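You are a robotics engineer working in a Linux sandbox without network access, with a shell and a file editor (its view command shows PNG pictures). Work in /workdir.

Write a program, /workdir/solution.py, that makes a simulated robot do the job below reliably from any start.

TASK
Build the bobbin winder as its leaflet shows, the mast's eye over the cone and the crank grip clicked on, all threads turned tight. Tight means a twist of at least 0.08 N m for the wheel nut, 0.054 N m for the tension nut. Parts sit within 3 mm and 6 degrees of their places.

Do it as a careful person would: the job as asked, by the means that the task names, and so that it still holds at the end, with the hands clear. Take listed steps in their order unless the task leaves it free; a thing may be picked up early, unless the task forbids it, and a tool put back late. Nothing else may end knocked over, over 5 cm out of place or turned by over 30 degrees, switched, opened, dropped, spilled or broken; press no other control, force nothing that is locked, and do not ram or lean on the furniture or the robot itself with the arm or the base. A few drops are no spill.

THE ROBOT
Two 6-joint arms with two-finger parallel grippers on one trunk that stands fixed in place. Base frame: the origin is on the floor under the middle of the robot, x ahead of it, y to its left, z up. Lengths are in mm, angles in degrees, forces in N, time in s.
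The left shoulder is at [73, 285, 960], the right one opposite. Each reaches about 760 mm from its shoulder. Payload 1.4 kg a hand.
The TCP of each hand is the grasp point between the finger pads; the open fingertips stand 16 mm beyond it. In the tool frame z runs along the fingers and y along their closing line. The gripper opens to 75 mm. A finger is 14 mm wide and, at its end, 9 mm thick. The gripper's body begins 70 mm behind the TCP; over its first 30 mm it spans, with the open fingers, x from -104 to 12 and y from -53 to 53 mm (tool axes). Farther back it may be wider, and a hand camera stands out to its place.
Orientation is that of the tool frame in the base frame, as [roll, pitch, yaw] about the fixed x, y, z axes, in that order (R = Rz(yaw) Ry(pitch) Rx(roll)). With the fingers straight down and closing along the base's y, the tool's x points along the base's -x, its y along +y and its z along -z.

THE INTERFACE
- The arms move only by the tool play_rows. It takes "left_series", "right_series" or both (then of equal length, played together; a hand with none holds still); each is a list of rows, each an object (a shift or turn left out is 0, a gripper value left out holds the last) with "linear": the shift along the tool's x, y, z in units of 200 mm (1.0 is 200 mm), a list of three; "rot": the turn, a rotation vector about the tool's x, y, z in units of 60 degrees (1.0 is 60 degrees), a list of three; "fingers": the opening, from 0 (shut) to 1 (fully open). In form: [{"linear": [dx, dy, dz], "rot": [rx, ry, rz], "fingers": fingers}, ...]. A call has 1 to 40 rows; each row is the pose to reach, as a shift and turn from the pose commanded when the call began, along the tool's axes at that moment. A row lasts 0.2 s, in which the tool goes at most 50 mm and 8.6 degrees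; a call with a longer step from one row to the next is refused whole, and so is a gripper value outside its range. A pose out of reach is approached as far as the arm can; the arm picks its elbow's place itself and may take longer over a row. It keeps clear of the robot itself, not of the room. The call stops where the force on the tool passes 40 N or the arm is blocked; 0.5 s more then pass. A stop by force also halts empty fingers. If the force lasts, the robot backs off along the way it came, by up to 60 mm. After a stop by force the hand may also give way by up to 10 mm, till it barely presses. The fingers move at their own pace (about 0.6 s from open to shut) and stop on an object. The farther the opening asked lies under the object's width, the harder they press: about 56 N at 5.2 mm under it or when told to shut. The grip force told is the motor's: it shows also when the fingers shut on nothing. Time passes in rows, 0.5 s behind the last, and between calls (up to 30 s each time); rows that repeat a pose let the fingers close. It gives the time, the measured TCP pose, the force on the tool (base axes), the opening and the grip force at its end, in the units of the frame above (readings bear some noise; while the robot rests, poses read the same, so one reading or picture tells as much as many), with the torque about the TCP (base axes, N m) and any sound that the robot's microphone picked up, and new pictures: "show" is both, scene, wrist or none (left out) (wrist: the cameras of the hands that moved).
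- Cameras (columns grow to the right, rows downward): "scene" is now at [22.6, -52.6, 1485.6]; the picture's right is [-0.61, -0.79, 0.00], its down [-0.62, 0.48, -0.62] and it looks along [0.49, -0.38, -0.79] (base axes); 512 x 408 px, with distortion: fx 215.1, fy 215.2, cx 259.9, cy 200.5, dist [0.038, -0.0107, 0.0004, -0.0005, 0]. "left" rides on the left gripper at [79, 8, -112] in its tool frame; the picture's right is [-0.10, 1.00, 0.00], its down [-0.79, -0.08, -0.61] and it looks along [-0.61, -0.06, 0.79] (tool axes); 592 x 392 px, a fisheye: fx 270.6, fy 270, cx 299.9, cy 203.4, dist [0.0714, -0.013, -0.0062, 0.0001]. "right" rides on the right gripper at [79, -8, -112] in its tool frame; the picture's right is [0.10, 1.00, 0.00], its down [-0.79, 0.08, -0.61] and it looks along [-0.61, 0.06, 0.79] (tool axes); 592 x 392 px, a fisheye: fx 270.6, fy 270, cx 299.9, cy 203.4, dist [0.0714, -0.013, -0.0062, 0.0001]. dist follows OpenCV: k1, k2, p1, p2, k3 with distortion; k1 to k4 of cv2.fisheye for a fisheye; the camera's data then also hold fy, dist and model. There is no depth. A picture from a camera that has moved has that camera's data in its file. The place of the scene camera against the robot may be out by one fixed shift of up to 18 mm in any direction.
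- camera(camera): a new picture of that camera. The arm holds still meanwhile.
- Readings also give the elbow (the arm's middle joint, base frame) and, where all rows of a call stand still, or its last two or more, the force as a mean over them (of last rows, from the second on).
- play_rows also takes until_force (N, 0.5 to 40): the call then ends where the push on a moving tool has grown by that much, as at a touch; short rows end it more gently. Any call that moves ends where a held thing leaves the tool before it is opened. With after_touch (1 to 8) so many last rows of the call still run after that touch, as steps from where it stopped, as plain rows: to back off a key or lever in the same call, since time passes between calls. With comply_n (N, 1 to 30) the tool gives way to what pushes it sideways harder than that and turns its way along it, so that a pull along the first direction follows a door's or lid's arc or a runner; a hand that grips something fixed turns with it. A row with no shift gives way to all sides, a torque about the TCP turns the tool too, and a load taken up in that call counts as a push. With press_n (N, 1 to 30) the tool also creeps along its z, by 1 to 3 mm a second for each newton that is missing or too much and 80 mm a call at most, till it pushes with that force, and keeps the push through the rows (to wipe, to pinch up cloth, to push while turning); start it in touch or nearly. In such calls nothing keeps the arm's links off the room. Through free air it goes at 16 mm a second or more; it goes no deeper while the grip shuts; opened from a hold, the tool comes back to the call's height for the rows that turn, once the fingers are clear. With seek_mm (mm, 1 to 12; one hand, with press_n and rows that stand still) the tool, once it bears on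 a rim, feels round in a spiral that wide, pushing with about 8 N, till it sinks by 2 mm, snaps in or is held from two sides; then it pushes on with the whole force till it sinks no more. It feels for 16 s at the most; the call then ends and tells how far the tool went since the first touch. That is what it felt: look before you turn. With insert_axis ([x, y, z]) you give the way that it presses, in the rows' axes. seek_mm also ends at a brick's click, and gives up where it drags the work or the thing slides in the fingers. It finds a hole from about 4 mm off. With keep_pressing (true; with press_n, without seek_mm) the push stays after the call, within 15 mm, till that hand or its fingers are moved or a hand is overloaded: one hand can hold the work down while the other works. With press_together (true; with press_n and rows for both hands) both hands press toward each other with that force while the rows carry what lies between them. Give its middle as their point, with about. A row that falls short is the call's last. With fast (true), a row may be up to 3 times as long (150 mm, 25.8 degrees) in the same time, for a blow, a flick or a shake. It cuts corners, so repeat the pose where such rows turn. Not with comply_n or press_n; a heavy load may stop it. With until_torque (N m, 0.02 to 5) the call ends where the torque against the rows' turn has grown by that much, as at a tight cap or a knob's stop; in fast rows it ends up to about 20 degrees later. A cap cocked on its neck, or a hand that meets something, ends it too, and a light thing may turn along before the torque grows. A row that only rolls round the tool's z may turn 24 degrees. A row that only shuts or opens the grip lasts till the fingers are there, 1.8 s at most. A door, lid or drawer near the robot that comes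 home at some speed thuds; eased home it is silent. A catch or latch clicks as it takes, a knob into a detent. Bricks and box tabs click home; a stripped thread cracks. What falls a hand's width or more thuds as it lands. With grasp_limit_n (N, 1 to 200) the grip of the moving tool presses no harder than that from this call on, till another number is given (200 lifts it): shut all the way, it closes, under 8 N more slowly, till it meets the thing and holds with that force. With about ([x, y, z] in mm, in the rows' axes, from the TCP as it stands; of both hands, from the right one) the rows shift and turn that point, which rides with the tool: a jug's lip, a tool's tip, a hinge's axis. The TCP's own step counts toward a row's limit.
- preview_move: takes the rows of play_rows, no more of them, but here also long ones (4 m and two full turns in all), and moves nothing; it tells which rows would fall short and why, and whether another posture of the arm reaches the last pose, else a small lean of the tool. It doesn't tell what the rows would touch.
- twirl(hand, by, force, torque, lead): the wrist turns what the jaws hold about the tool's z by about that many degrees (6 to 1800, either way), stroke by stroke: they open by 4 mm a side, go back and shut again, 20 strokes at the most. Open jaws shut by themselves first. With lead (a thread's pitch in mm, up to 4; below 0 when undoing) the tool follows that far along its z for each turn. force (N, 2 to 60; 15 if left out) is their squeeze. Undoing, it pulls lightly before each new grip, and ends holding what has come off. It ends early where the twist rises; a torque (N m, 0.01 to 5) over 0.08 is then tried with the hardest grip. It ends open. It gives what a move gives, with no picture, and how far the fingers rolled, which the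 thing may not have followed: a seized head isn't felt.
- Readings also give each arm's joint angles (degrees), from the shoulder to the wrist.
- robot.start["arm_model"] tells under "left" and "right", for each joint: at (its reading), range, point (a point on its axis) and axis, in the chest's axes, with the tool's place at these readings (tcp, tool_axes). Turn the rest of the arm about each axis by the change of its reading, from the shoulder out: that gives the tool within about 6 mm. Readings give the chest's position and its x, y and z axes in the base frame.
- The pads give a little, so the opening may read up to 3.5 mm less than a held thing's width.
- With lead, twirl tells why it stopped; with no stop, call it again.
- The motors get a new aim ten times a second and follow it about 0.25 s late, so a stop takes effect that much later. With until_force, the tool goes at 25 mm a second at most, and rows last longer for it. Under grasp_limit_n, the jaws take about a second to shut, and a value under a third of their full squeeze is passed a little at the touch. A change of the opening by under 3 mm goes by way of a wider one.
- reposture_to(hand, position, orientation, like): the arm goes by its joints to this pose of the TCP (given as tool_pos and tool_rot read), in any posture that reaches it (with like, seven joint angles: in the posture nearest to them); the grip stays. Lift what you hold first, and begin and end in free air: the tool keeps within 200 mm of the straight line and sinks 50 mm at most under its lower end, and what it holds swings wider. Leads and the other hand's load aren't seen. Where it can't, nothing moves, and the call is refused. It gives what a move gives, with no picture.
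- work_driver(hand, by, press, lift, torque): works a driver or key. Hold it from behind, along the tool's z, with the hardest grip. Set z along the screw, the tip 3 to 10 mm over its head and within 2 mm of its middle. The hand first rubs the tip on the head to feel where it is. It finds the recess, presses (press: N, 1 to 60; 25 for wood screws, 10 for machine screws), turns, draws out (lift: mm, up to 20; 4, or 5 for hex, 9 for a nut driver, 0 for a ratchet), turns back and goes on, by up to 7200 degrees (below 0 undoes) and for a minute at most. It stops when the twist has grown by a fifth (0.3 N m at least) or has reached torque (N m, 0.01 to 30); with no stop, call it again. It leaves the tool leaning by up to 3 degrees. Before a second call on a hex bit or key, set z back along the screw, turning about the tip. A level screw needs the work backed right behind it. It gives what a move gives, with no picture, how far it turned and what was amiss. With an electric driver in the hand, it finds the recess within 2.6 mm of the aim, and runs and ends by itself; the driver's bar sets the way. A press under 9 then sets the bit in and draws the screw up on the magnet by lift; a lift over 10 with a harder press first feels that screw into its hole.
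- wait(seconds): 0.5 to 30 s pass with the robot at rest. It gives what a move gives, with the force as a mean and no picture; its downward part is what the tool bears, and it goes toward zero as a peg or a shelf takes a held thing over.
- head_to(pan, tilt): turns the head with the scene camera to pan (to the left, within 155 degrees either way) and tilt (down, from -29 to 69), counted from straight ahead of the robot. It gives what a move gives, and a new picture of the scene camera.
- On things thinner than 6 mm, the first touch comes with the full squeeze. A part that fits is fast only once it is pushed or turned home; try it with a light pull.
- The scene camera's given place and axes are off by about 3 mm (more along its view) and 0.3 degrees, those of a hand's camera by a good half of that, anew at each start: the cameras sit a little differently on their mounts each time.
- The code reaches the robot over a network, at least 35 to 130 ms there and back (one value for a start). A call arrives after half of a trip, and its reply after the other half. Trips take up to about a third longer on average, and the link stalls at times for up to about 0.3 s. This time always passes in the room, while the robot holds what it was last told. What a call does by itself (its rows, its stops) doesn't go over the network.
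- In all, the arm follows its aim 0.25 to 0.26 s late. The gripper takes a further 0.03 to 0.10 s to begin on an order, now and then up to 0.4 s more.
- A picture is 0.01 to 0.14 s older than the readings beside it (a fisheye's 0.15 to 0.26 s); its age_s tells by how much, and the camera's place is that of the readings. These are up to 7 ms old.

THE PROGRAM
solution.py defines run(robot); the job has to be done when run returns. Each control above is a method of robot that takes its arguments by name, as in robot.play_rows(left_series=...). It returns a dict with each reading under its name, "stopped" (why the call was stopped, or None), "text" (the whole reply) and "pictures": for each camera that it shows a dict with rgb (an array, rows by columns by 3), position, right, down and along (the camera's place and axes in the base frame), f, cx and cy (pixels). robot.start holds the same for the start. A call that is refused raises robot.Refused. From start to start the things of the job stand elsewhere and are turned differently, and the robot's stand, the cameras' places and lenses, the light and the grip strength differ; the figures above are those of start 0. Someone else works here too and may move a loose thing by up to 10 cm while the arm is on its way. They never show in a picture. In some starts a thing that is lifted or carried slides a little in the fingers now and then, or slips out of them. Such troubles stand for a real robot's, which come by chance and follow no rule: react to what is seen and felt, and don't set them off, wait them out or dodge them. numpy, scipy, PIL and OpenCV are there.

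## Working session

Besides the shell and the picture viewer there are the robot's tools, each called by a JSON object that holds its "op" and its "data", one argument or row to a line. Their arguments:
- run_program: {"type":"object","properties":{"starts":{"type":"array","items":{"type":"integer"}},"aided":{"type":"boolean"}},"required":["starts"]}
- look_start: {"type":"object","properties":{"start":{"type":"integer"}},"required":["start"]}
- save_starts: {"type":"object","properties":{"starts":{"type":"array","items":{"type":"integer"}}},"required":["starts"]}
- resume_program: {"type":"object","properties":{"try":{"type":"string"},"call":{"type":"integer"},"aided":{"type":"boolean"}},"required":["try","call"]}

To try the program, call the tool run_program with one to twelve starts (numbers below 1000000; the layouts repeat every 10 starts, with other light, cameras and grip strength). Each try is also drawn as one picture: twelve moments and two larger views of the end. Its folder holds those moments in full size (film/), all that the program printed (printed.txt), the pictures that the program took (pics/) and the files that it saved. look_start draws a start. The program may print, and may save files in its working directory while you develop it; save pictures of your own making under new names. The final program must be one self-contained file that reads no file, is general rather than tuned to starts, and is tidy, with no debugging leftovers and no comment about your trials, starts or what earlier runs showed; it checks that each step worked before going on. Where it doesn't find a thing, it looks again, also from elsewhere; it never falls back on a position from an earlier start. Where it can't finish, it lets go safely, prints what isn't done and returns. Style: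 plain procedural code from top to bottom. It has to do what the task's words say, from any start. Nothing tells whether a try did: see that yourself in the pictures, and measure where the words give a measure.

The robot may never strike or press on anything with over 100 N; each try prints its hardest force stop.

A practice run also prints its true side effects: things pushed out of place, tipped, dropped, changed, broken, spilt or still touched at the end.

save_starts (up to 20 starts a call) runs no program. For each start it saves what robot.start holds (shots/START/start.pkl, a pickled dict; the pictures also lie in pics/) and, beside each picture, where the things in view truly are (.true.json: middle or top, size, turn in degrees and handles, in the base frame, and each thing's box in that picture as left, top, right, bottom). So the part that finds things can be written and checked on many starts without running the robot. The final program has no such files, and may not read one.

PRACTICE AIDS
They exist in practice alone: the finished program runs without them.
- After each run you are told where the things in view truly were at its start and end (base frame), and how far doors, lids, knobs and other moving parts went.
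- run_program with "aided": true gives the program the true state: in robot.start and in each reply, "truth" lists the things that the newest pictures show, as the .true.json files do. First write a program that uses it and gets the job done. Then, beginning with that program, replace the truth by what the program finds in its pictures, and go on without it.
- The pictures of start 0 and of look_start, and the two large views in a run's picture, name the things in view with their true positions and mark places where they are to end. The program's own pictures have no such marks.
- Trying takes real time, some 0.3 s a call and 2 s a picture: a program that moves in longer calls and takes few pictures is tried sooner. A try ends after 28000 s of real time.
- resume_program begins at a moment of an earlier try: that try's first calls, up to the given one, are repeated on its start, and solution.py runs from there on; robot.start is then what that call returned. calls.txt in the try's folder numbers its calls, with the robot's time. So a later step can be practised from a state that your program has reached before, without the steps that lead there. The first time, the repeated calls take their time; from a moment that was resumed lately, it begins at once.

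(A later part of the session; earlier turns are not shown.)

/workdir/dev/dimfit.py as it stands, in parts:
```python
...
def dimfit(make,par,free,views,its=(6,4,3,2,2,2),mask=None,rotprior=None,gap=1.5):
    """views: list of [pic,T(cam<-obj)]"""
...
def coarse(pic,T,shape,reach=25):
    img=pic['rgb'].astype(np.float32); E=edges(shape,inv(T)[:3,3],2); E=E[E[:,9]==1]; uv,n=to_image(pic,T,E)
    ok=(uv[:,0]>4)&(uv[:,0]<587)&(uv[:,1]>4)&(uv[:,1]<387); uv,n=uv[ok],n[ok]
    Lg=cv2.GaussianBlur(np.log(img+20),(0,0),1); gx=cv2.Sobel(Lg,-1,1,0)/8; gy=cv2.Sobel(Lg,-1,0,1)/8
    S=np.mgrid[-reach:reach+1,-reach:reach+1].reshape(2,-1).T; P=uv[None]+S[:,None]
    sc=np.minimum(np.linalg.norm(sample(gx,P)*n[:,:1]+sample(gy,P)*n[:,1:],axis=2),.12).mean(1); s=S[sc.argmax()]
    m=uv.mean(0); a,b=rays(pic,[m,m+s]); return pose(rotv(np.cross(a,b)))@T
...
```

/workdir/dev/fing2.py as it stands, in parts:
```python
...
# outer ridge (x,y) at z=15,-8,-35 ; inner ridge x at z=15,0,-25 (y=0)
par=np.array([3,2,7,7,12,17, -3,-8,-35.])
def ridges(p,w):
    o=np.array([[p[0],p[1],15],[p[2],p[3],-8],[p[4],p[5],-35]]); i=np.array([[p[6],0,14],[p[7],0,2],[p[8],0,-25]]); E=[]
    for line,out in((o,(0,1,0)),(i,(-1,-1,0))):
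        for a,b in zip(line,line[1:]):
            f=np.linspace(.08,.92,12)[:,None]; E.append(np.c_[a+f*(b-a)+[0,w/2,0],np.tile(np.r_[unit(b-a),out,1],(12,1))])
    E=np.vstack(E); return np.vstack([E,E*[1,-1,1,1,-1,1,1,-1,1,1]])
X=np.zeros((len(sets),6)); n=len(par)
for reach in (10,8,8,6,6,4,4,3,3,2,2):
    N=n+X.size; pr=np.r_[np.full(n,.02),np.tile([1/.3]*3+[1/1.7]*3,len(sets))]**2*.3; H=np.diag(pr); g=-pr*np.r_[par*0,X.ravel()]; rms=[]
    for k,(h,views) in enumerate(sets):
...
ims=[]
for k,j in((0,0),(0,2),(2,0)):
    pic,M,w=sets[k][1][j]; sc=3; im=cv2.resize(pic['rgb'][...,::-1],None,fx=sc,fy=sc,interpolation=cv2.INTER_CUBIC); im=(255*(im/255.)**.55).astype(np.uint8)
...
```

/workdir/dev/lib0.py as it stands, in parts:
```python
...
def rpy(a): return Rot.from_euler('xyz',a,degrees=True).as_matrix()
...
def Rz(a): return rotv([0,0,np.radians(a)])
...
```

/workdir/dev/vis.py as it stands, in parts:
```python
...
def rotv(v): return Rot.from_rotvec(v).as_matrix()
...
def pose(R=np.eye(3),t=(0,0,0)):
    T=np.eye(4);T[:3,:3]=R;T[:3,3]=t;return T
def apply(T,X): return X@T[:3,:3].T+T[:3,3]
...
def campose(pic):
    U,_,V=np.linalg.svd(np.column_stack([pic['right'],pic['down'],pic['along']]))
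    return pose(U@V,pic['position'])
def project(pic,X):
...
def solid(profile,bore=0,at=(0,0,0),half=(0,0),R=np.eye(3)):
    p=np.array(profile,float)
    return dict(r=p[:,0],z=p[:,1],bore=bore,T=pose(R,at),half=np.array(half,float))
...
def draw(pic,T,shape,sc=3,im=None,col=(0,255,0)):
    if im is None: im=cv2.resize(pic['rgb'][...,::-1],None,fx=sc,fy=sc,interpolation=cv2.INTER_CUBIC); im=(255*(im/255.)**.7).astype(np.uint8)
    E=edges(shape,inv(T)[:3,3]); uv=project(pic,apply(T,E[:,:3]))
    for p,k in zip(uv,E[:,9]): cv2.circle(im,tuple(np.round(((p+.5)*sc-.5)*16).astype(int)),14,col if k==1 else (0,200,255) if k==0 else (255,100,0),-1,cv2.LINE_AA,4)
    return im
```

View /workdir/out/a.png

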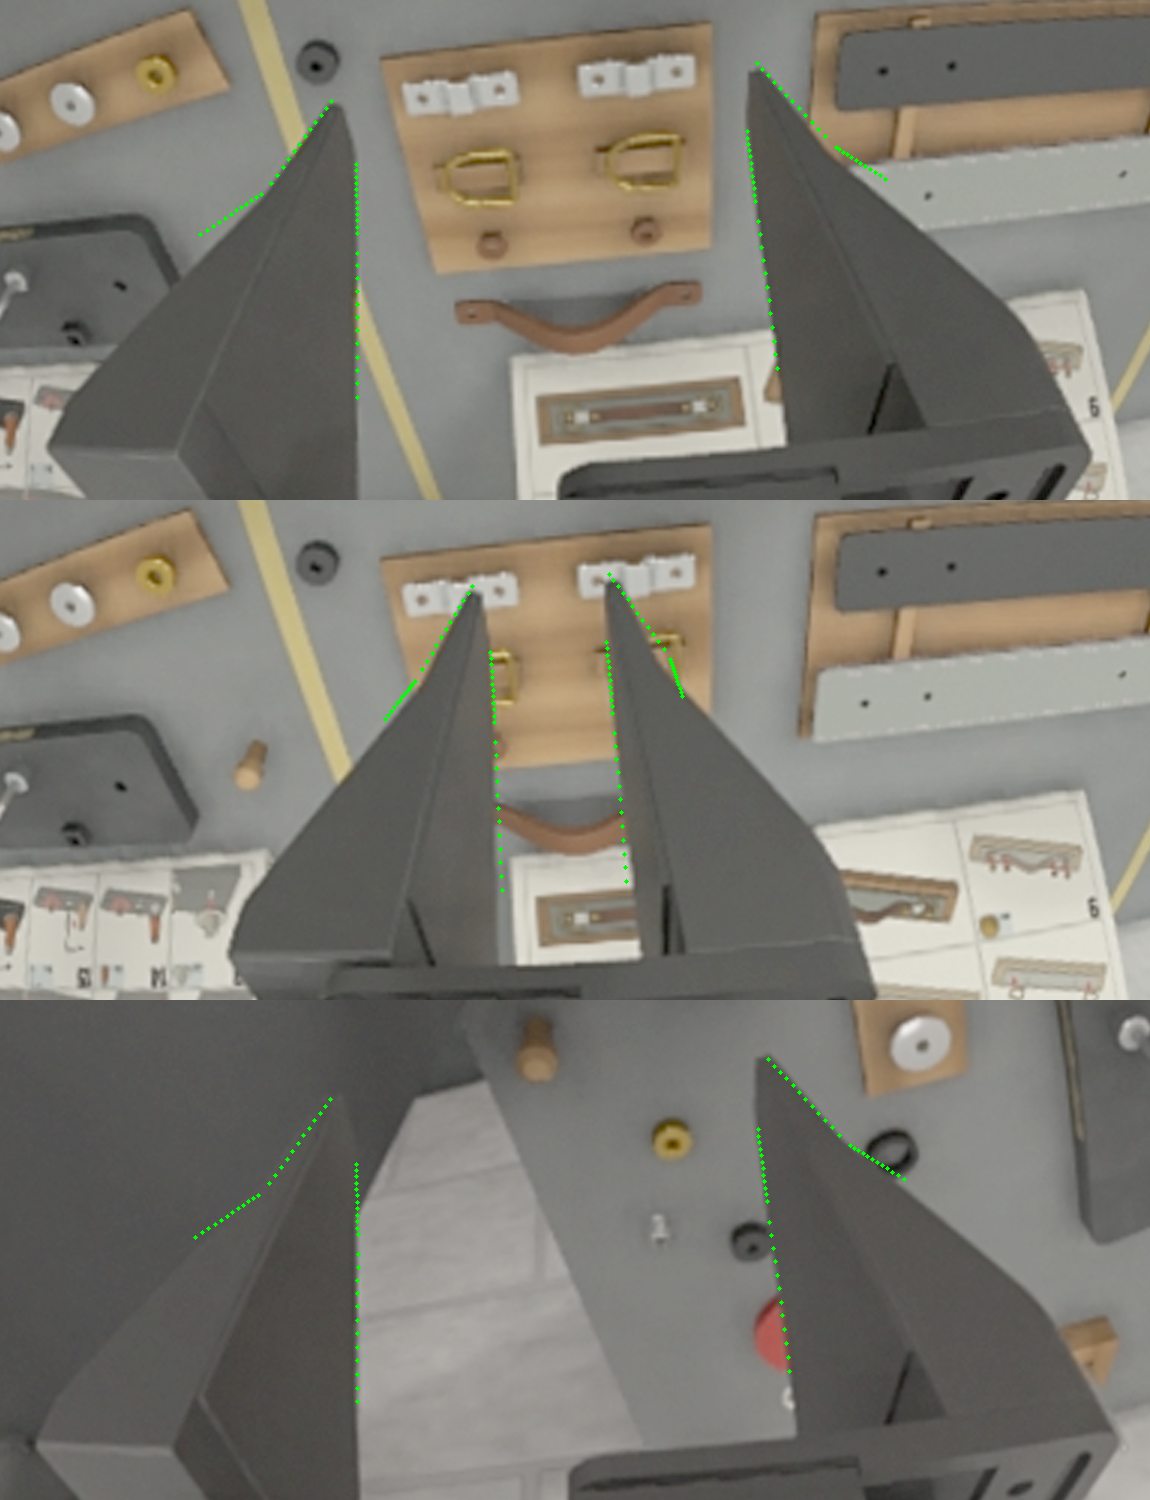

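```bash
cd /workdir; cat > dev/fing3.py <<'E'
import sys; sys.path.insert(0,'dev')
from lib0 import *; from vis import *
from scipy.optimize import least_squares
L=pickle.load(open('runs/007_start3/log.pkl','rb')); V=[]
for t in('own75','own22'):
    r=[l['r'] for l in L if l['tag']==t][0]; pic=r['pictures']['left']; V.append((pic,inv(pose(rpy(r['left_tool_rot']),r['left_tool_pos']))@campose(pic),r['left_grip_width']))
for s,a,b in [(-1,(686,125),(826,112)),(-1,(612,220),(773,207)),(-1,(399,466),(581,474)),(-1,(527,472),(741,470)),(-1,(704,175),(839,165)),(1,(1107,90),(961,102)),(1,(1188,180),(1012,190)),(1,(1370,345),(1178,360)),(1,(1440,470),(1215,480))]:
    f=lambda X:np.concatenate([project(p,apply(inv(M),X*[1,s,1]+[0,s*w/2-1.3,0]))-(np.array(q)+[0,400])/3+.5 for (p,M,w),q in zip(V,(a,b))])
    o=least_squares(f,[0,0,0.]); print(s,o.x,o.fun)
E
python dev/fing3.py
```

```text
-1 [ 5.83  1.14 13.17] [ 0.02  0.19 -0.02 -0.19]
-1 [  6.87   6.9  -15.63] [ 0.01  0.09 -0.01 -0.09]
-1 [  6.09  24.26 -62.42] [-0.02  0.44  0.01 -0.4 ]
-1 [  6.63   4.89 -62.68] [ 0.01 -0.29  0.01  0.27]
-1 [-5.68  0.43 13.07] [ 0.03  0.37 -0.03 -0.36]
1 [ 5.18  1.3  13.82] [ 0.02  0.28 -0.02 -0.28]
1 [  7.29   7.07 -17.15] [-0.04 -0.54  0.04  0.53]
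1 [  1.44  24.72 -47.52] [-0.17 -1.28  0.13  1.22]
1 [  4.93  23.34 -68.55] [-0.86 -4.41  0.55  4.17]
```

```bash
cd /workdir; python - <<'E'
s=open('dev/fing2.py').read()
s=s.replace("par=np.array([3,2,7,7,12,17, -3,-8,-35.])","par=np.array([6.3,1.8,6.8,7,6.5,15.5, -6,-16,-34.])").replace("[p[0],p[1],15],[p[2],p[3],-8],[p[4],p[5],-35]","[p[0],p[1],14],[p[2],p[3],-15],[p[4],p[5],-36]").replace("(10,8,8,6,6,4,4,3,3,2,2)","(8,6,6,4,4,3,3,3,2,2)").replace("np.full(n,.02)","np.full(n,30 if reach>4 else .5)").replace("(0,0),(0,2),(2,0)","(0,0),(0,2),(3,1)")
open('dev/fing2.py','w').write(s)
E
python dev/fing2.py | tail -13
```

```text
3 [  5.87   2.7    7.57   6.51   8.04  14.79  -6.32 -16.96 -34.51] [0.36 0.67]
3 [  5.86   2.71   7.61   6.48   8.2   14.63  -6.32 -16.97 -34.53] [0.35 0.68]
2 [  5.9    2.71   7.7    6.43   8.28  14.59  -6.41 -17.04 -34.6 ] [0.29 0.58]
2 [  5.93   2.7    7.75   6.4    8.36  14.53  -6.44 -17.07 -34.63] [0.29 0.58]
[ 0.06 -0.   -0.01  0.   -0.25  0.76] [0.33 0.16 0.16 1.15 0.89 2.07]
[[ 0.38 -0.26  0.16 -0.18 -1.47 -0.54]
 [ 0.07  0.03  0.06  1.56 -0.93  1.04]
 [ 0.34  0.11 -0.19  2.81 -0.27 -1.82]
 [-0.11 -0.29 -0.05 -1.36  0.64  1.09]
 [ 0.18 -0.12 -0.04  1.25  0.45 -2.04]
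 [ 0.09 -0.21 -0.02 -1.86 -0.01  4.65]
 [ 0.33  0.34 -0.18 -0.14  0.47  1.73]
 [ 0.09 -0.08  0.06  1.02  0.38  0.54]]
```

View /workdir/out/a.png

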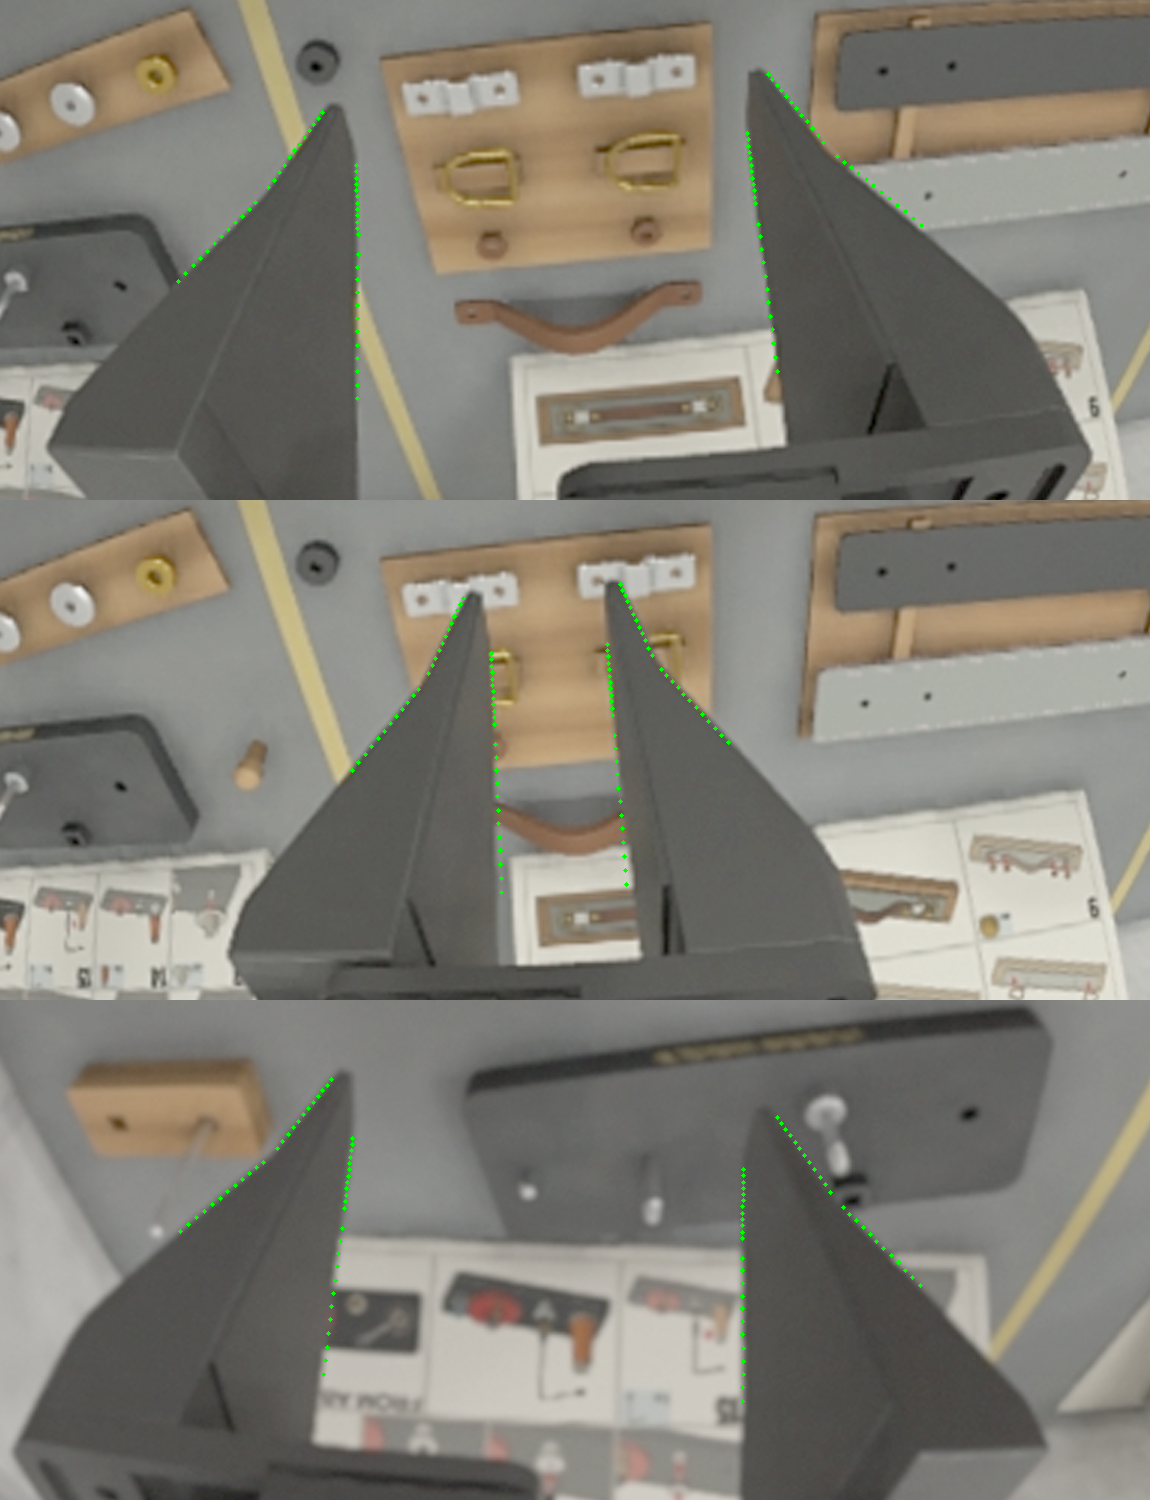

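```bash
cd /workdir; python - <<'E'
import pickle,numpy as np,cv2
ims=[]
for s in range(10):
    r=pickle.load(open(f'shots/{s}/start.pkl','rb'))
    print(s,r['left_tool_pos'],r['left_tool_rot'],r['right_tool_pos'],r['right_tool_rot'],r['head pan, tilt'],r['chest position'])
    ims.append(r['pictures']['scene']['rgb'][...,::-1])
L=pickle.load(open('runs/006_start21/log.pkl','rb')); l=[l for l in L if l['tag']=='scene'][0]; print(l['r']['head pan, tilt'],l['r']['left_tool_pos'],l['r']['right_tool_pos']); ims.append(l['r']['pictures']['scene']['rgb'][...,::-1])
L=pickle.load(open('runs/006_start27/log.pkl','rb')); l=[l for l in L if l['tag']=='scene'][0]; print(l['r']['head pan, tilt'],l['r']['left_tool_pos'],l['r']['right_tool_pos']); ims.append(l['r']['pictures']['scene']['rgb'][...,::-1])
cv2.imwrite('out/a.png',np.vstack([np.hstack(ims[i:i+3]) for i in range(0,12,3)]))
E
```

```text
0 [271.5, -8.1, 986.6] [-179.3, -0.2, 179.8] [158.6, -538.5, 961.5] [-179.3, -0.3, 179.9] [-37.5, 51.8] [0.0, 0.1, 959.9]
1 [320.2, 225.5, 1004.5] [180.0, -1.1, 179.9] [322.6, -84.5, 960.7] [-179.8, 0.0, -179.8] [-2.4, 62.5] [0.2, 0.0, 960.0]
2 [303.7, 136.4, 962.3] [-179.7, -0.1, 179.8] [262.5, -458.7, 1016.9] [-179.4, 0.3, 179.9] [8.9, 57.8] [-0.0, 0.1, 960.0]
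3 [271.3, -20.9, 961.9] [-179.7, -0.1, 179.7] [308.8, -380.1, 1017.7] [-179.9, 0.0, -179.6] [-30.7, 63.0] [0.1, 0.0, 960.1]
4 [296.6, 153.9, 983.7] [-179.7, 0.1, 179.9] [262.1, -69.5, 982.3] [-179.9, -0.4, -179.8] [11.6, 58.3] [-0.1, -0.0, 960.1]
5 [309.1, 244.3, 960.3] [-179.7, -0.1, 179.9] [268.5, -32.5, 961.6] [-179.4, -0.6, -179.8] [-1.0, 58.6] [-0.1, -0.1, 960.2]
6 [307.4, 128.0, 987.0] [-179.7, -0.1, 179.8] [264.1, -64.6, 962.4] [179.7, -0.2, -179.7] [3.8, 60.0] [-0.1, -0.1, 960.0]
7 [273.4, -0.2, 962.9] [-179.9, 0.3, 179.8] [272.6, -394.6, 999.4] [-179.7, -0.1, -179.9] [-30.9, 56.6] [0.1, -0.0, 959.9]
8 [304.1, 136.8, 961.3] [-179.8, -0.1, 180.0] [272.9, -448.8, 959.5] [-179.3, -0.2, 179.8] [-0.1, 58.6] [0.1, -0.1, 960.0]
9 [323.0, 225.0, 961.5] [-179.7, -0.2, 179.9] [278.4, -438.3, 960.4] [-179.1, 0.1, 179.8] [7.9, 51.3] [-0.1, -0.1, 959.9]
[-2.7, 55.0] [182.9, 448.0, 989.3] [304.2, -357.9, 984.5]
[-38.3, 55.1] [182.4, 448.0, 989.9] [182.7, -445.5, 990.0]
```

View /workdir/out/a.png

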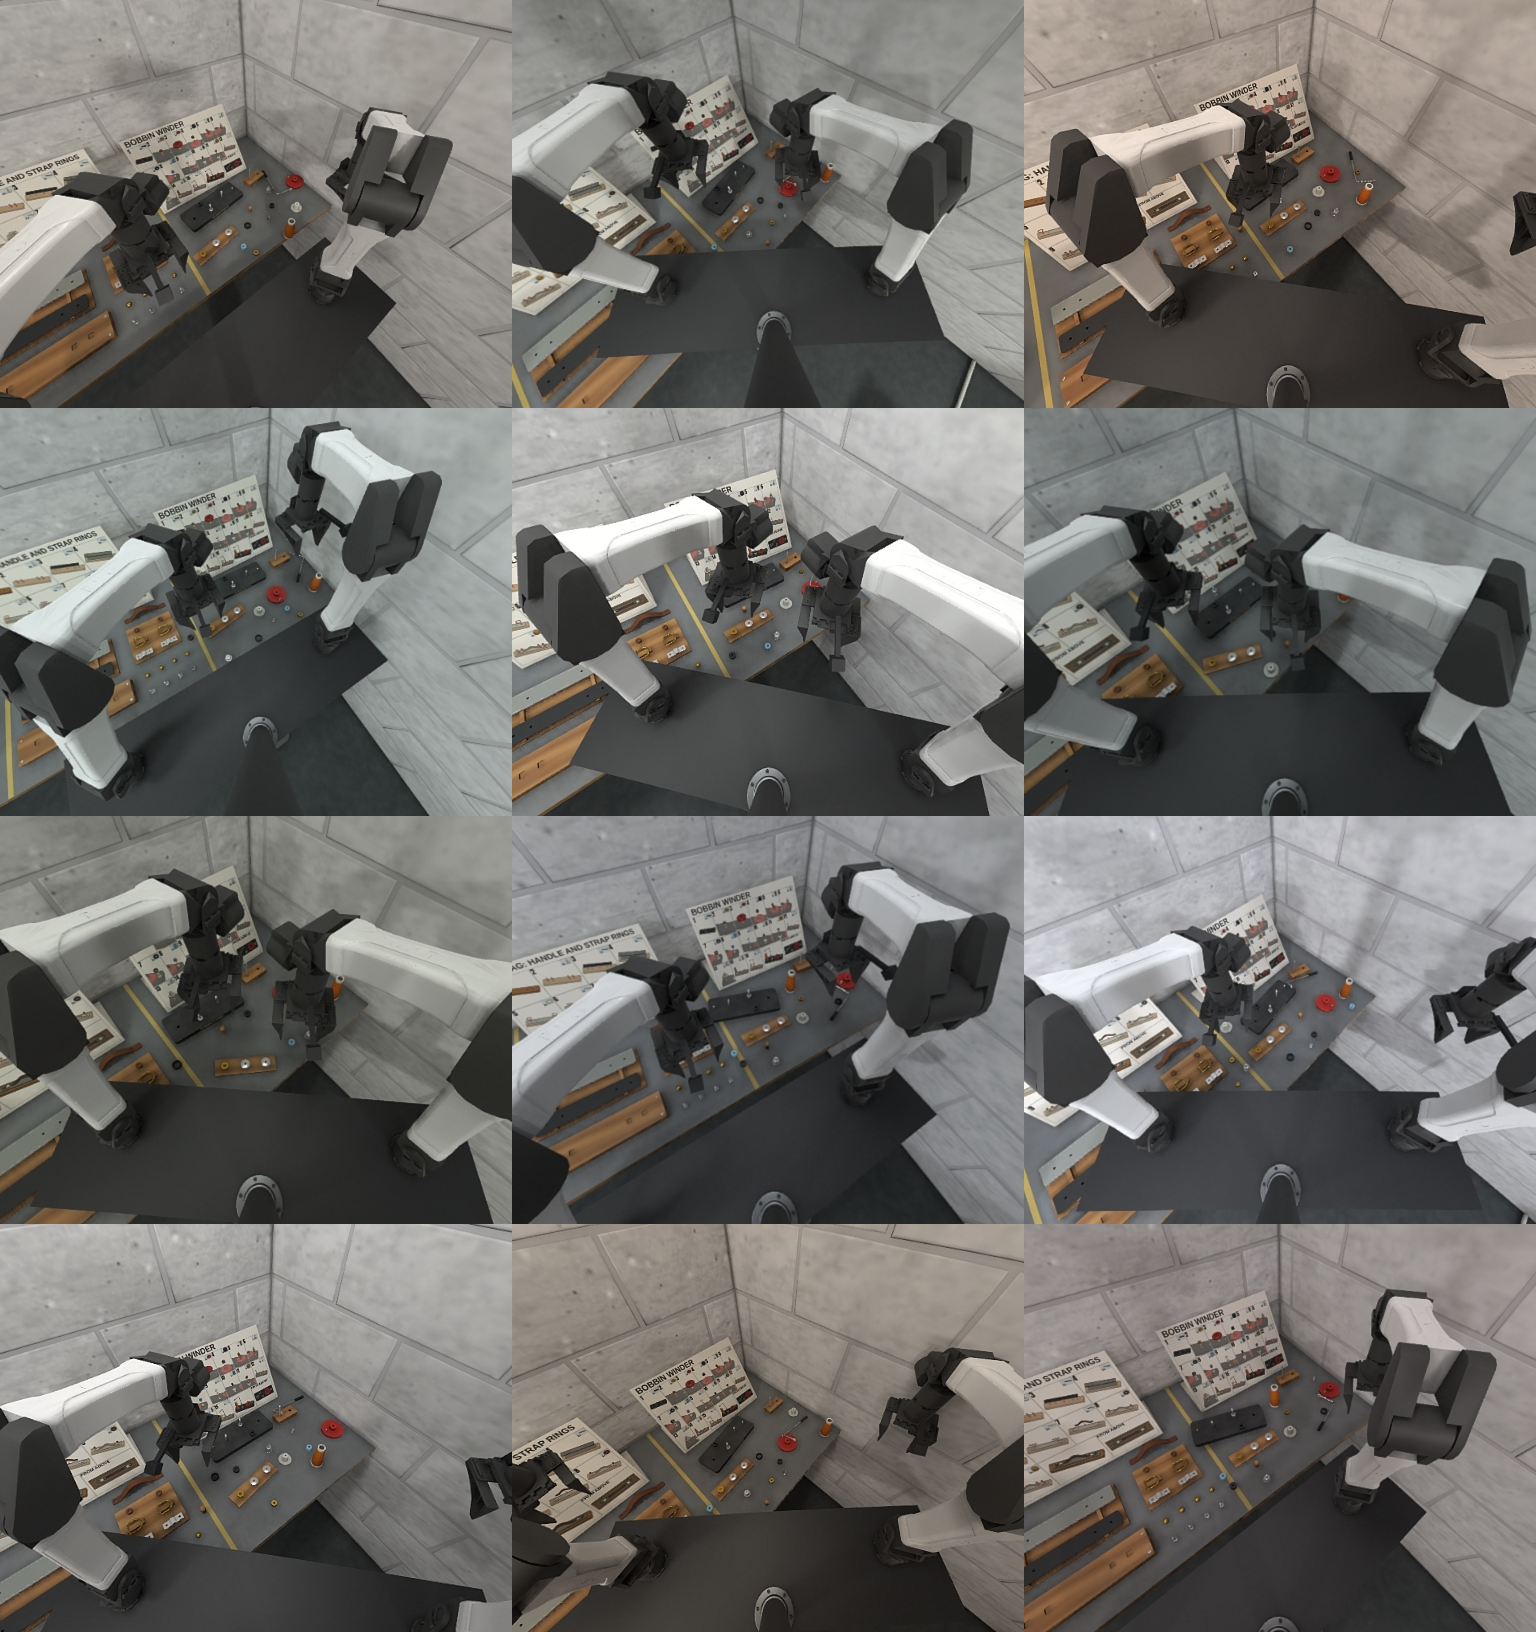

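```bash
cd /workdir; cat > dev/parts0.py <<'E'
import sys; sys.path.insert(0,'dev')
from dimfit import *
M={
'thrust washer':(dict(r=11,h=5,b=4.2),'hb',lambda p:[solid([(p['r'],0),(p['r'],p['h'])],p['b'])]),
'drive wheel':(dict(r=42,h=11,hr=13,hh=26,b=4.2,px=30,pr=2.5,ph=24),'h hr hh b px pr ph',lambda p:[solid([(p['r'],0),(p['r'],p['h']),(p['hr'],p['h']+.01),(p['hr'],p['hh'])],p['b']),solid([(p['pr'],p['h']),(p['pr'],p['ph'])],at=(p['px'],0,0))]),
'wheel nut':(dict(r=11,h=11,b=3.3),'hb',lambda p:[solid([(p['r'],0),(p['r'],p['h'])],p['b'])]),
'tension nut':(dict(r=9,h=10,b=3),'hb',lambda p:[solid([(p['r'],0),(p['r'],p['h'])],p['b'])]),
'crank grip':(dict(r=6,z1=14,R=8.5,z2=23,z3=29,rt=5,h=34),'r z1 R z2 z3 rt',lambda p:[solid([(p['r'],0),(p['r'],p['z1']),(p['R'],p['z2']),(p['R'],p['z3']),(p['rt'],p['h'])])]),
'winder spindle':(dict(r=12.5,h=2,br=9.5,bh=23,pr=3,ph=37),'h br bh pr ph',lambda p:[solid([(p['r'],0),(p['r'],p['h']),(p['br'],p['h']+.01),(p['br'],p['bh']),(p['pr'],p['bh']+.01),(p['pr'],p['ph'])])]),
'rubber tyre':(dict(r=13.5,h=9,b=9.5),'hb',lambda p:[solid([(p['r'],0),(p['r'],p['h'])],p['b'])]),
'plastic bobbin':(dict(r=10,t=1.2,c=4.5,h=12,b=3.2),'tchb',lambda p:[solid([(p['r'],0),(p['r'],p['t']),(p['c'],p['t']+.01),(p['c'],p['h']-p['t']),(p['r'],p['h']-p['t']+.01),(p['r'],p['h'])],p['b'])]),
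'tension disc':(dict(r=13,z1=1.7,z2=3.3,c=6,h=5,b=3.2),'z1 z2 b',lambda p:[solid([(p['c'],0),(p['r'],p['z1']),(p['r'],p['z2']),(p['c'],p['h'])],p['b'])]),
'tension spring':(dict(r=5.5,h=16,b=4.2),'rb',lambda p:[solid([(p['r'],0),(p['r'],p['h'])],p['b'])]),
'cone seat':(dict(r=23,h=3,r1=11.5,r2=9.5,H=28,b=3.3),'h r1 r2 H b',lambda p:[solid([(p['r'],0),(p['r'],p['h']),(p['r1'],p['h']+.01),(p['r2'],p['H'])],p['b'])]),
'winding cone':(dict(r0=18,z0=5,r1=20,r2=12,z1=89,r3=11,H=95,b=7),'r0 z0 r1 r2 z1 r3 b',lambda p:[solid([(p['r0'],0),(p['r0'],p['z0']),(p['r1'],p['z0']+.01),(p['r2'],p['z1']),(p['r3'],p['z1']+.01),(p['r3'],p['H'])],p['b'])]),
}
D=pose(rotv(np.radians([1.84,-.66,-1.35])),[2.2,2,-1])
LL=[pickle.load(open(f'runs/{r}/log.pkl','rb')) for r in('005_start10','005_start0')]
truth={t['name']:t for L in LL for l in L for t in l['r'].get('truth',[])}
rowsim=[]
for name,(par,free,make) in M.items():
    if sys.argv[1:] and not any(a in name for a in sys.argv[1:]): continue
    t=truth[name]; views=[]; B=pose(Rz(t['yaw']),t['centre'][:2]+[t['foot_top_z'][0]])
    for L in LL:
        for l in L:
            if l['tag'] in('top '+name,'side '+name):
                pic=l['r']['pictures']['right']; T=inv(campose(pic)@D)@B; uv=project(pic,T[:3,3])
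                if abs(uv[0]-300)>90 or uv[1]<20: continue
                views.append([pic,coarse(pic,T,make(par),22)])
    print(name,len(views))
    if not views: continue
    free=free.split() if ' ' in free else list(free)
    dimfit(make,par,[],views,(5,4,3),nofing,rotprior=3,gap=1); par=dimfit(make,par,free,views,(3,3,2,2,2),nofing,rotprior=3,gap=1)
    ims=[]
    for pic,T in (views*4)[:4]:
        c=project(pic,apply(T,np.array([0,0,t['size'][2]/2]))); sc=5 if t['size'][0]<30 else 2
        im=np.pad(draw(pic,T,make(par),sc),((200,200),(200,200),(0,0))); x,y=(c*sc).astype(int)+200; ims.append(im[y-120:y+120,x-120:x+120][::-1,::-1])
    rowsim.append(np.hstack(ims))
if len(rowsim)%2: rowsim.append(rowsim[0]*0)
cv2.imwrite('out/a.png',np.vstack([np.hstack(rowsim[i:i+2]) for i in range(0,len(rowsim),2)]))
E
python dev/parts0.py | awk 'NR%5==1||NR%5==4||NR%5==0'
```

```text
thrust washer 2
rms [0.33 0.29]
{'r': 11.0, 'h': 5.35, 'b': 3.86}
drive wheel 2
rms [0.32 0.29]
{'r': 42.0, 'h': 9.34, 'hr': 12.99, 'hh': 25.62, 'b': 3.89, 'px': 29.89, 'pr': 2.59, 'ph': 23.39}
wheel nut 2
rms [0.28 0.29]
{'r': 11.0, 'h': 9.42, 'b': 3.22}
tension nut 2
rms [0.27 0.29]
{'r': 9.0, 'h': 8.52, 'b': 3.09}
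crank grip 2
rms [0.27 0.28]
{'r': 5.95, 'z1': 11.8, 'R': 8.26, 'z2': 21.18, 'z3': 29.67, 'rt': 5.1, 'h': 34.0}
winder spindle 2
rms [0.29 0.29]
{'r': 12.5, 'h': 1.4, 'br': 8.92, 'bh': 22.49, 'pr': 2.83, 'ph': 36.94}
rubber tyre 2
rms [0.26 0.26]
{'r': 13.5, 'h': 6.84, 'b': 9.5}
plastic bobbin 2
rms [0.17 0.2 ]
{'r': 10.0, 't': -0.02, 'c': 4.64, 'h': 10.27, 'b': 2.9}
tension disc 2
rms [0.21 0.21]
{'r': 13.0, 'z1': 3.13, 'z2': 3.53, 'c': 6.0, 'h': 5.0, 'b': 2.86}
tension spring 2
rms [0.32 0.3 ]
{'r': 5.03, 'h': 16.0, 'b': 4.49}
cone seat 2
rms [0.19 0.19]
{'r': 23.0, 'h': 0.06, 'r1': 11.3, 'r2': 9.49, 'H': 25.6, 'b': 3.1}
winding cone 2
rms [0.39 0.33]
{'r0': 18.46, 'z0': 5.19, 'r1': 19.79, 'r2': 12.39, 'z1': 88.79, 'r3': 11.67, 'H': 95.0, 'b': 7.54}
```

View /workdir/out/a.png

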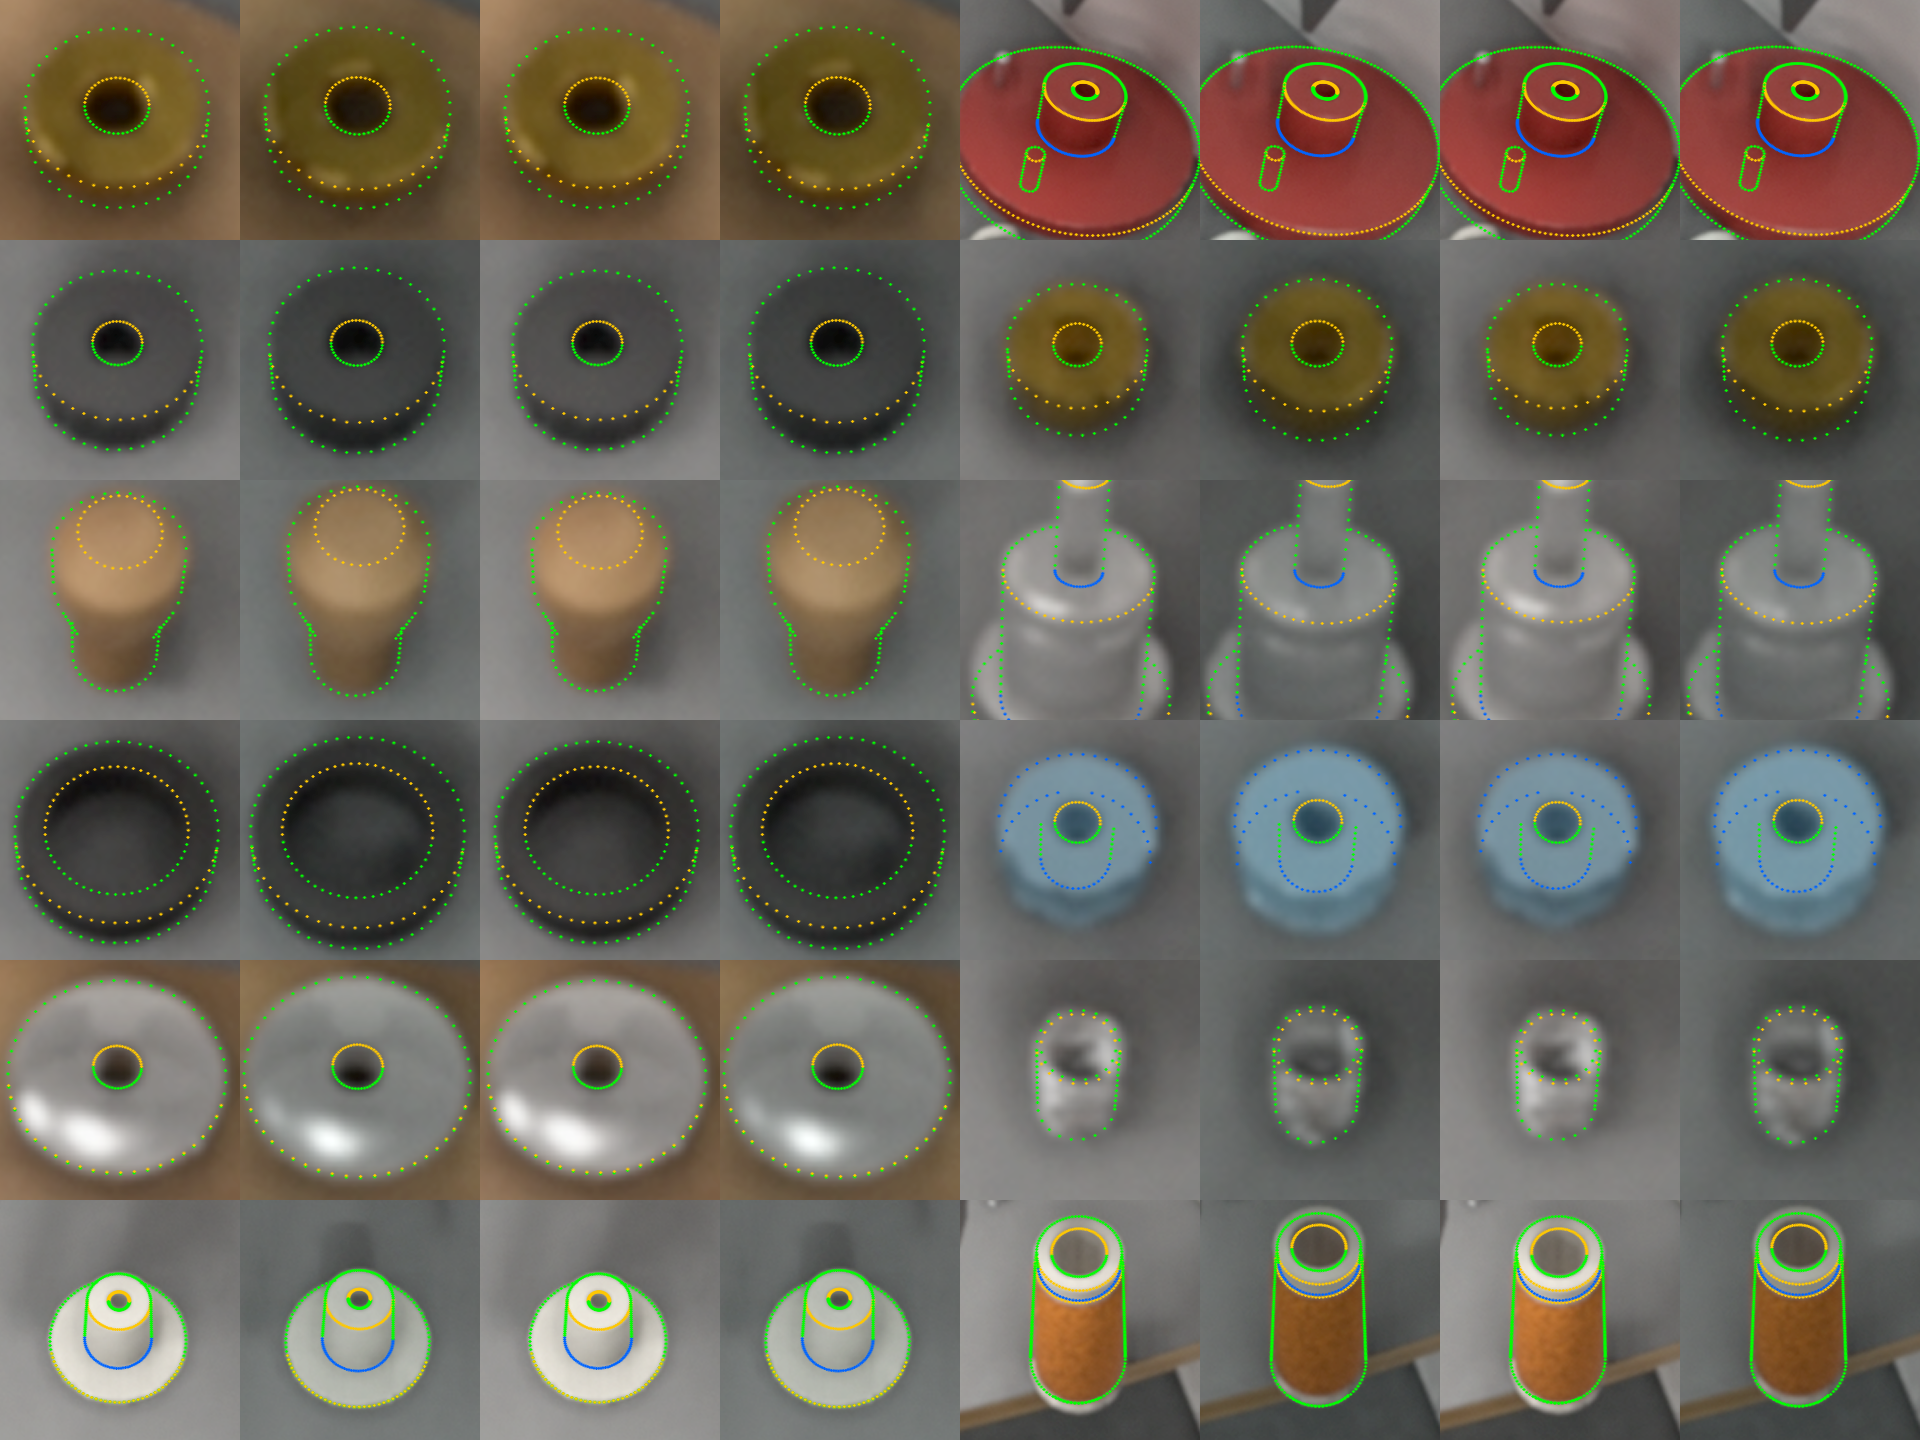

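```bash
mkdir -p /workdir/src; cd /workdir; cat > src/a_geometry.py <<'E'
"""Builds the bobbin winder in the order of its leaflet.

The head camera finds the bench and the winder's base. The hand cameras find the parts by fitting
their outlines, and the same fits calibrate the soft arms. Lengths are in mm; poses are 4 x 4
matrices in the robot's base frame.
"""
from types import SimpleNamespace as Record

import cv2
import numpy as np
from numpy.linalg import inv, norm
from scipy.spatial.transform import Rotation

HANDS = ("left", "right")
TABLE = 740.0
UP = np.array([0.0, 0.0, 1.0])

job = Record()      # all that is known about the robot, the room and the parts during a run


# ------------------------------------------------------------------ geometry

def unit(v):
    return v / np.maximum(norm(v, axis=-1, keepdims=True), 1e-9)


def pose(rotation=np.eye(3), place=(0, 0, 0)):
    rotation, place = np.asarray(rotation, float), np.asarray(place, float)
    T = np.zeros(np.broadcast_shapes(rotation.shape[:-2], place.shape[:-1]) + (4, 4))
    T[..., :3, :3], T[..., :3, 3], T[..., 3, 3] = rotation, place, 1
    return T


def shift(x, y, z):
    return pose(place=np.stack(np.broadcast_arrays(x, y, z), -1))


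def turn(axis, degrees):
    """The pose of a turn about the x, y or z axis."""
    angle = np.radians(degrees)
    i, j = {"x": (1, 2), "y": (2, 0), "z": (0, 1)}[axis]
    T = np.tile(np.eye(4), np.shape(angle) + (1, 1))
    T[..., i, i] = T[..., j, j] = np.cos(angle)
    T[..., j, i], T[..., i, j] = np.sin(angle), -np.sin(angle)
    return T


def motion(step):
    """The pose of six numbers: a rotation vector in degrees and a shift."""
    step = np.asarray(step, float)
    return pose(Rotation.from_rotvec(step[..., :3], degrees=True).as_matrix(), step[..., 3:])


def step_of(T):
    """The six numbers of a pose; the inverse of motion."""
    return np.concatenate([Rotation.from_matrix(T[..., :3, :3]).as_rotvec(degrees=True), T[..., :3, 3]], -1)


def apply(T, points):
    return np.asarray(points, float) @ np.swapaxes(T[..., :3, :3], -1, -2) + (
        T[..., None, :3, 3] if T.ndim > 2 else T[:3, 3])


def heading(v):
    return np.degrees(np.arctan2(v[..., 1], v[..., 0]))


def lean(T):
    """The angle between a pose's z axis and the vertical."""
    return np.degrees(np.arccos(np.clip(T[..., 2, 2], -1, 1)))


def wrap(degrees):
    return (degrees + 180) % 360 - 180


def aligned(a, b):
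    """The shortest turn that takes direction a to direction b."""
    axis = np.cross(unit(a), unit(b))
    return motion(np.r_[unit(axis) * np.degrees(np.arctan2(norm(axis), unit(a) @ unit(b))), 0, 0, 0])


def solid(profile, bore=0.0, at=np.eye(4), half=(0, 0)):
    """A turned body from (radius, height) pairs; with half, a slab with corners of that radius."""
    profile = np.array(profile, float)
    return Record(r=profile[:, 0], z=profile[:, 1], bore=bore, T=at, half=np.array(half, float))


def box(low, high):
    middle, half = np.add(low, high) / 2, np.subtract(high, low) / 2
    return solid([(0.1, low[2]), (0.1, high[2])], at=shift(middle[0], middle[1], 0), half=half[:2])


def bar(start, end, radius):
    along = np.subtract(end, start, dtype=float)
    return solid([(radius, 0), (radius, norm(along))], at=shift(*start) @ aligned(UP, along))

E
cat > dev/lag.py <<'E'
import sys; sys.path.insert(0,'dev'); import pickle
exec(open('src/a_geometry.py').read()); exec(open('src/c_arm.py').read())
np.set_printoptions(precision=2,suppress=True,linewidth=200)
def P(p,r): return pose(Rotation.from_euler('xyz',r,degrees=True).as_matrix(),p)
for run in ['005_start0','005_start10','006_start21','006_start24','006_start27']:
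    L=pickle.load(open(f'runs/{run}/log.pkl','rb'))
    for h in HANDS:
        D=[];prev=None
        for l in L:
            if l['h']!=h or l['r']['stopped']: continue
            r=l['r']; q=joints_for(h,P(r[h+'_tool_pos'],r[h+'_tool_rot'])); a=joints_for(h,pose(l['cmd'][1],l['cmd'][0]))
            if prev is not None: D.append((a-q,q-prev,levers(h,q),q,r[h+'_wrist_force']))
            prev=q
        if len(D)<15: continue
        lag,dq,g,q=[np.array([d[i] for d in D]) for i in range(4)]; out=[]
        for j in range(6):
            m=abs(dq[:,j])>1; A=np.c_[np.sign(dq[m,j]),np.ones(m.sum())]; x=np.linalg.lstsq(A,lag[m,j],rcond=None)[0]; out.append(np.r_[x,np.std(A@x-lag[m,j])])
        print(run,h,len(D),*np.array(out).T)
print(q[-1],r[h+'_joint angles'])
E
cat > src/c_arm.py <<'E'

# ------------------------------------------------------------------ the arms

# Joints, in degrees: azimuth, shoulder, elbow, wrist pitch, wrist yaw and roll.
JOINT_LOW = np.array([-120, -80, 30, -85, -83, -113.0])
JOINT_HIGH = np.array([120, 110, 170, 85, 83, 113.0])
UPPER_ARM, FOREARM, FOREARM_CRANK, WRIST = 264.0, 252.24, 13.76, 74.0
FLANGE_TO_TCP = shift(-44, 0, -166.3) @ turn("y", 180)
SAG = np.array([0, 0.25, -0.14, 0.3, 1.1, 0])       # degrees per 100 mm of the hand's lever
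USUAL_BEND = np.array([0, -1.7, 1.5, -1.4, 0, 0])


def other(hand):
    return HANDS[hand == "left"]


def shoulder(hand):
    return np.array([60.0, 300.0 if hand == "left" else -300.0, 960.0])


def links(hand, q):
    """The frames of the six joints and, last, of the tool."""
    q = np.moveaxis(np.asarray(q, float), -1, 0)
    frames = [shift(*shoulder(hand)) @ turn("z", q[0])]
    for offset, axis, angle in (((20, 0, 0), "y", q[1]), ((0, 0, UPPER_ARM), "y", q[2] - 90),
                                ((245, 0, 60), "y", q[3] - 90), ((0, 0, -WRIST), "x", q[4]), ((0, 0, 0), "z", q[5])):
        frames.append(frames[-1] @ shift(*offset) @ turn(axis, angle))
    return frames + [frames[-1] @ FLANGE_TO_TCP]


def tool_at(hand, q):
    return links(hand, q)[-1]


def joints_for(hand, T):
    """The joints that put a stiff arm's tool at T; NaN where it is too far."""
    flange = T @ inv(FLANGE_TO_TCP)
    centre = flange[..., :3, 3] - shoulder(hand)
    azimuth = heading(centre)
    M = turn("z", -azimuth) @ flange
    pitch = np.arctan2(M[..., 0, 2], M[..., 2, 2])
    out = np.hypot(centre[..., 0], centre[..., 1]) + WRIST * np.sin(pitch) - 20
    high = centre[..., 2] + WRIST * np.cos(pitch)
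    with np.errstate(invalid="ignore"):
        bend = np.arccos((out ** 2 + high ** 2 - UPPER_ARM ** 2 - FOREARM ** 2) / (2 * UPPER_ARM * FOREARM))
    upper = np.degrees(np.arctan2(out, high) - np.arctan2(FOREARM * np.sin(bend), UPPER_ARM + FOREARM * np.cos(bend)))
    elbow = np.degrees(bend) + FOREARM_CRANK
    return np.stack([azimuth, upper, elbow, np.degrees(pitch) - upper - elbow + 180,
                     -np.degrees(np.arcsin(np.clip(M[..., 1, 2], -1, 1))), heading(M[..., 1, 1::-1])], -1)


def jacobian(hand, q, point):
    """How far a point of the tool moves for one degree of each joint (6 x 3)."""
    frames = links(hand, q)
    place = (frames[-1] @ np.r_[point, 1])[..., :3]
    return np.radians(np.stack([np.cross(F[..., :3, axis], place - F[..., :3, 3])
                                for F, axis in zip(frames, (2, 1, 1, 1, 0, 2))], -2))


def levers(hand, q):
    """The lever of the hand's weight about each joint, in units of 100 mm."""
    return -np.degrees(jacobian(hand, q, (-44, 0, -130))[..., 2]) / 100

E
python dev/lag.py
```

```text
005_start0 right 105 [ 0.53  0.5   0.36  0.31 -1.24 -0.07] [-0.29  0.2  -0.26 -0.16 -1.52 -0.27] [0.82 0.66 0.5  1.15 1.41 0.61]
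005_start10 right 105 [ 0.52  0.51  0.44  0.25 -1.19 -0.03] [-0.28  0.21 -0.23 -0.24 -1.57 -0.29] [0.85 0.67 0.63 1.31 1.71 0.6 ]
006_start21 left 20 [0.2  0.2  0.29 0.24 0.34 0.19] [-0.41 -0.62 -0.25  0.43 -0.39  0.3 ] [0.24 0.22 0.31 0.29 0.2  0.44]
006_start21 right 17 [  0.67  -8.61 -15.76 -14.69  -1.12   8.44] [ 0.1   2.9  -5.21 -0.92 13.23 70.63] [ 9.24 17.52 30.28 15.59 10.14 38.52]
006_start24 left 20 [0.19 0.18 0.08 0.13 0.23 0.31] [-0.44 -0.4   0.01  0.3  -0.29  0.42] [0.13 0.34 0.55 0.38 0.18 0.18]
006_start24 right 17 [  2.06 -11.76 -12.7   -2.95  -5.54   3.98] [-15.38  25.85 -35.4  -10.15 -13.59 -69.24] [ 6.45 28.95 39.95  9.09  4.75 48.01]
006_start27 right 19 [0.13 0.25 0.21 0.3  0.27 0.26] [ 0.03  0.02 -0.18  0.13 -0.01 -0.05] [0.16 0.37 0.52 0.24 0.13 0.11]
[-49.83  -7.84 109.64  78.    -0.3   -0.17] [-49.8, -7.8, 0.0, 109.6, 78.0, 90.3, 0.2]
```

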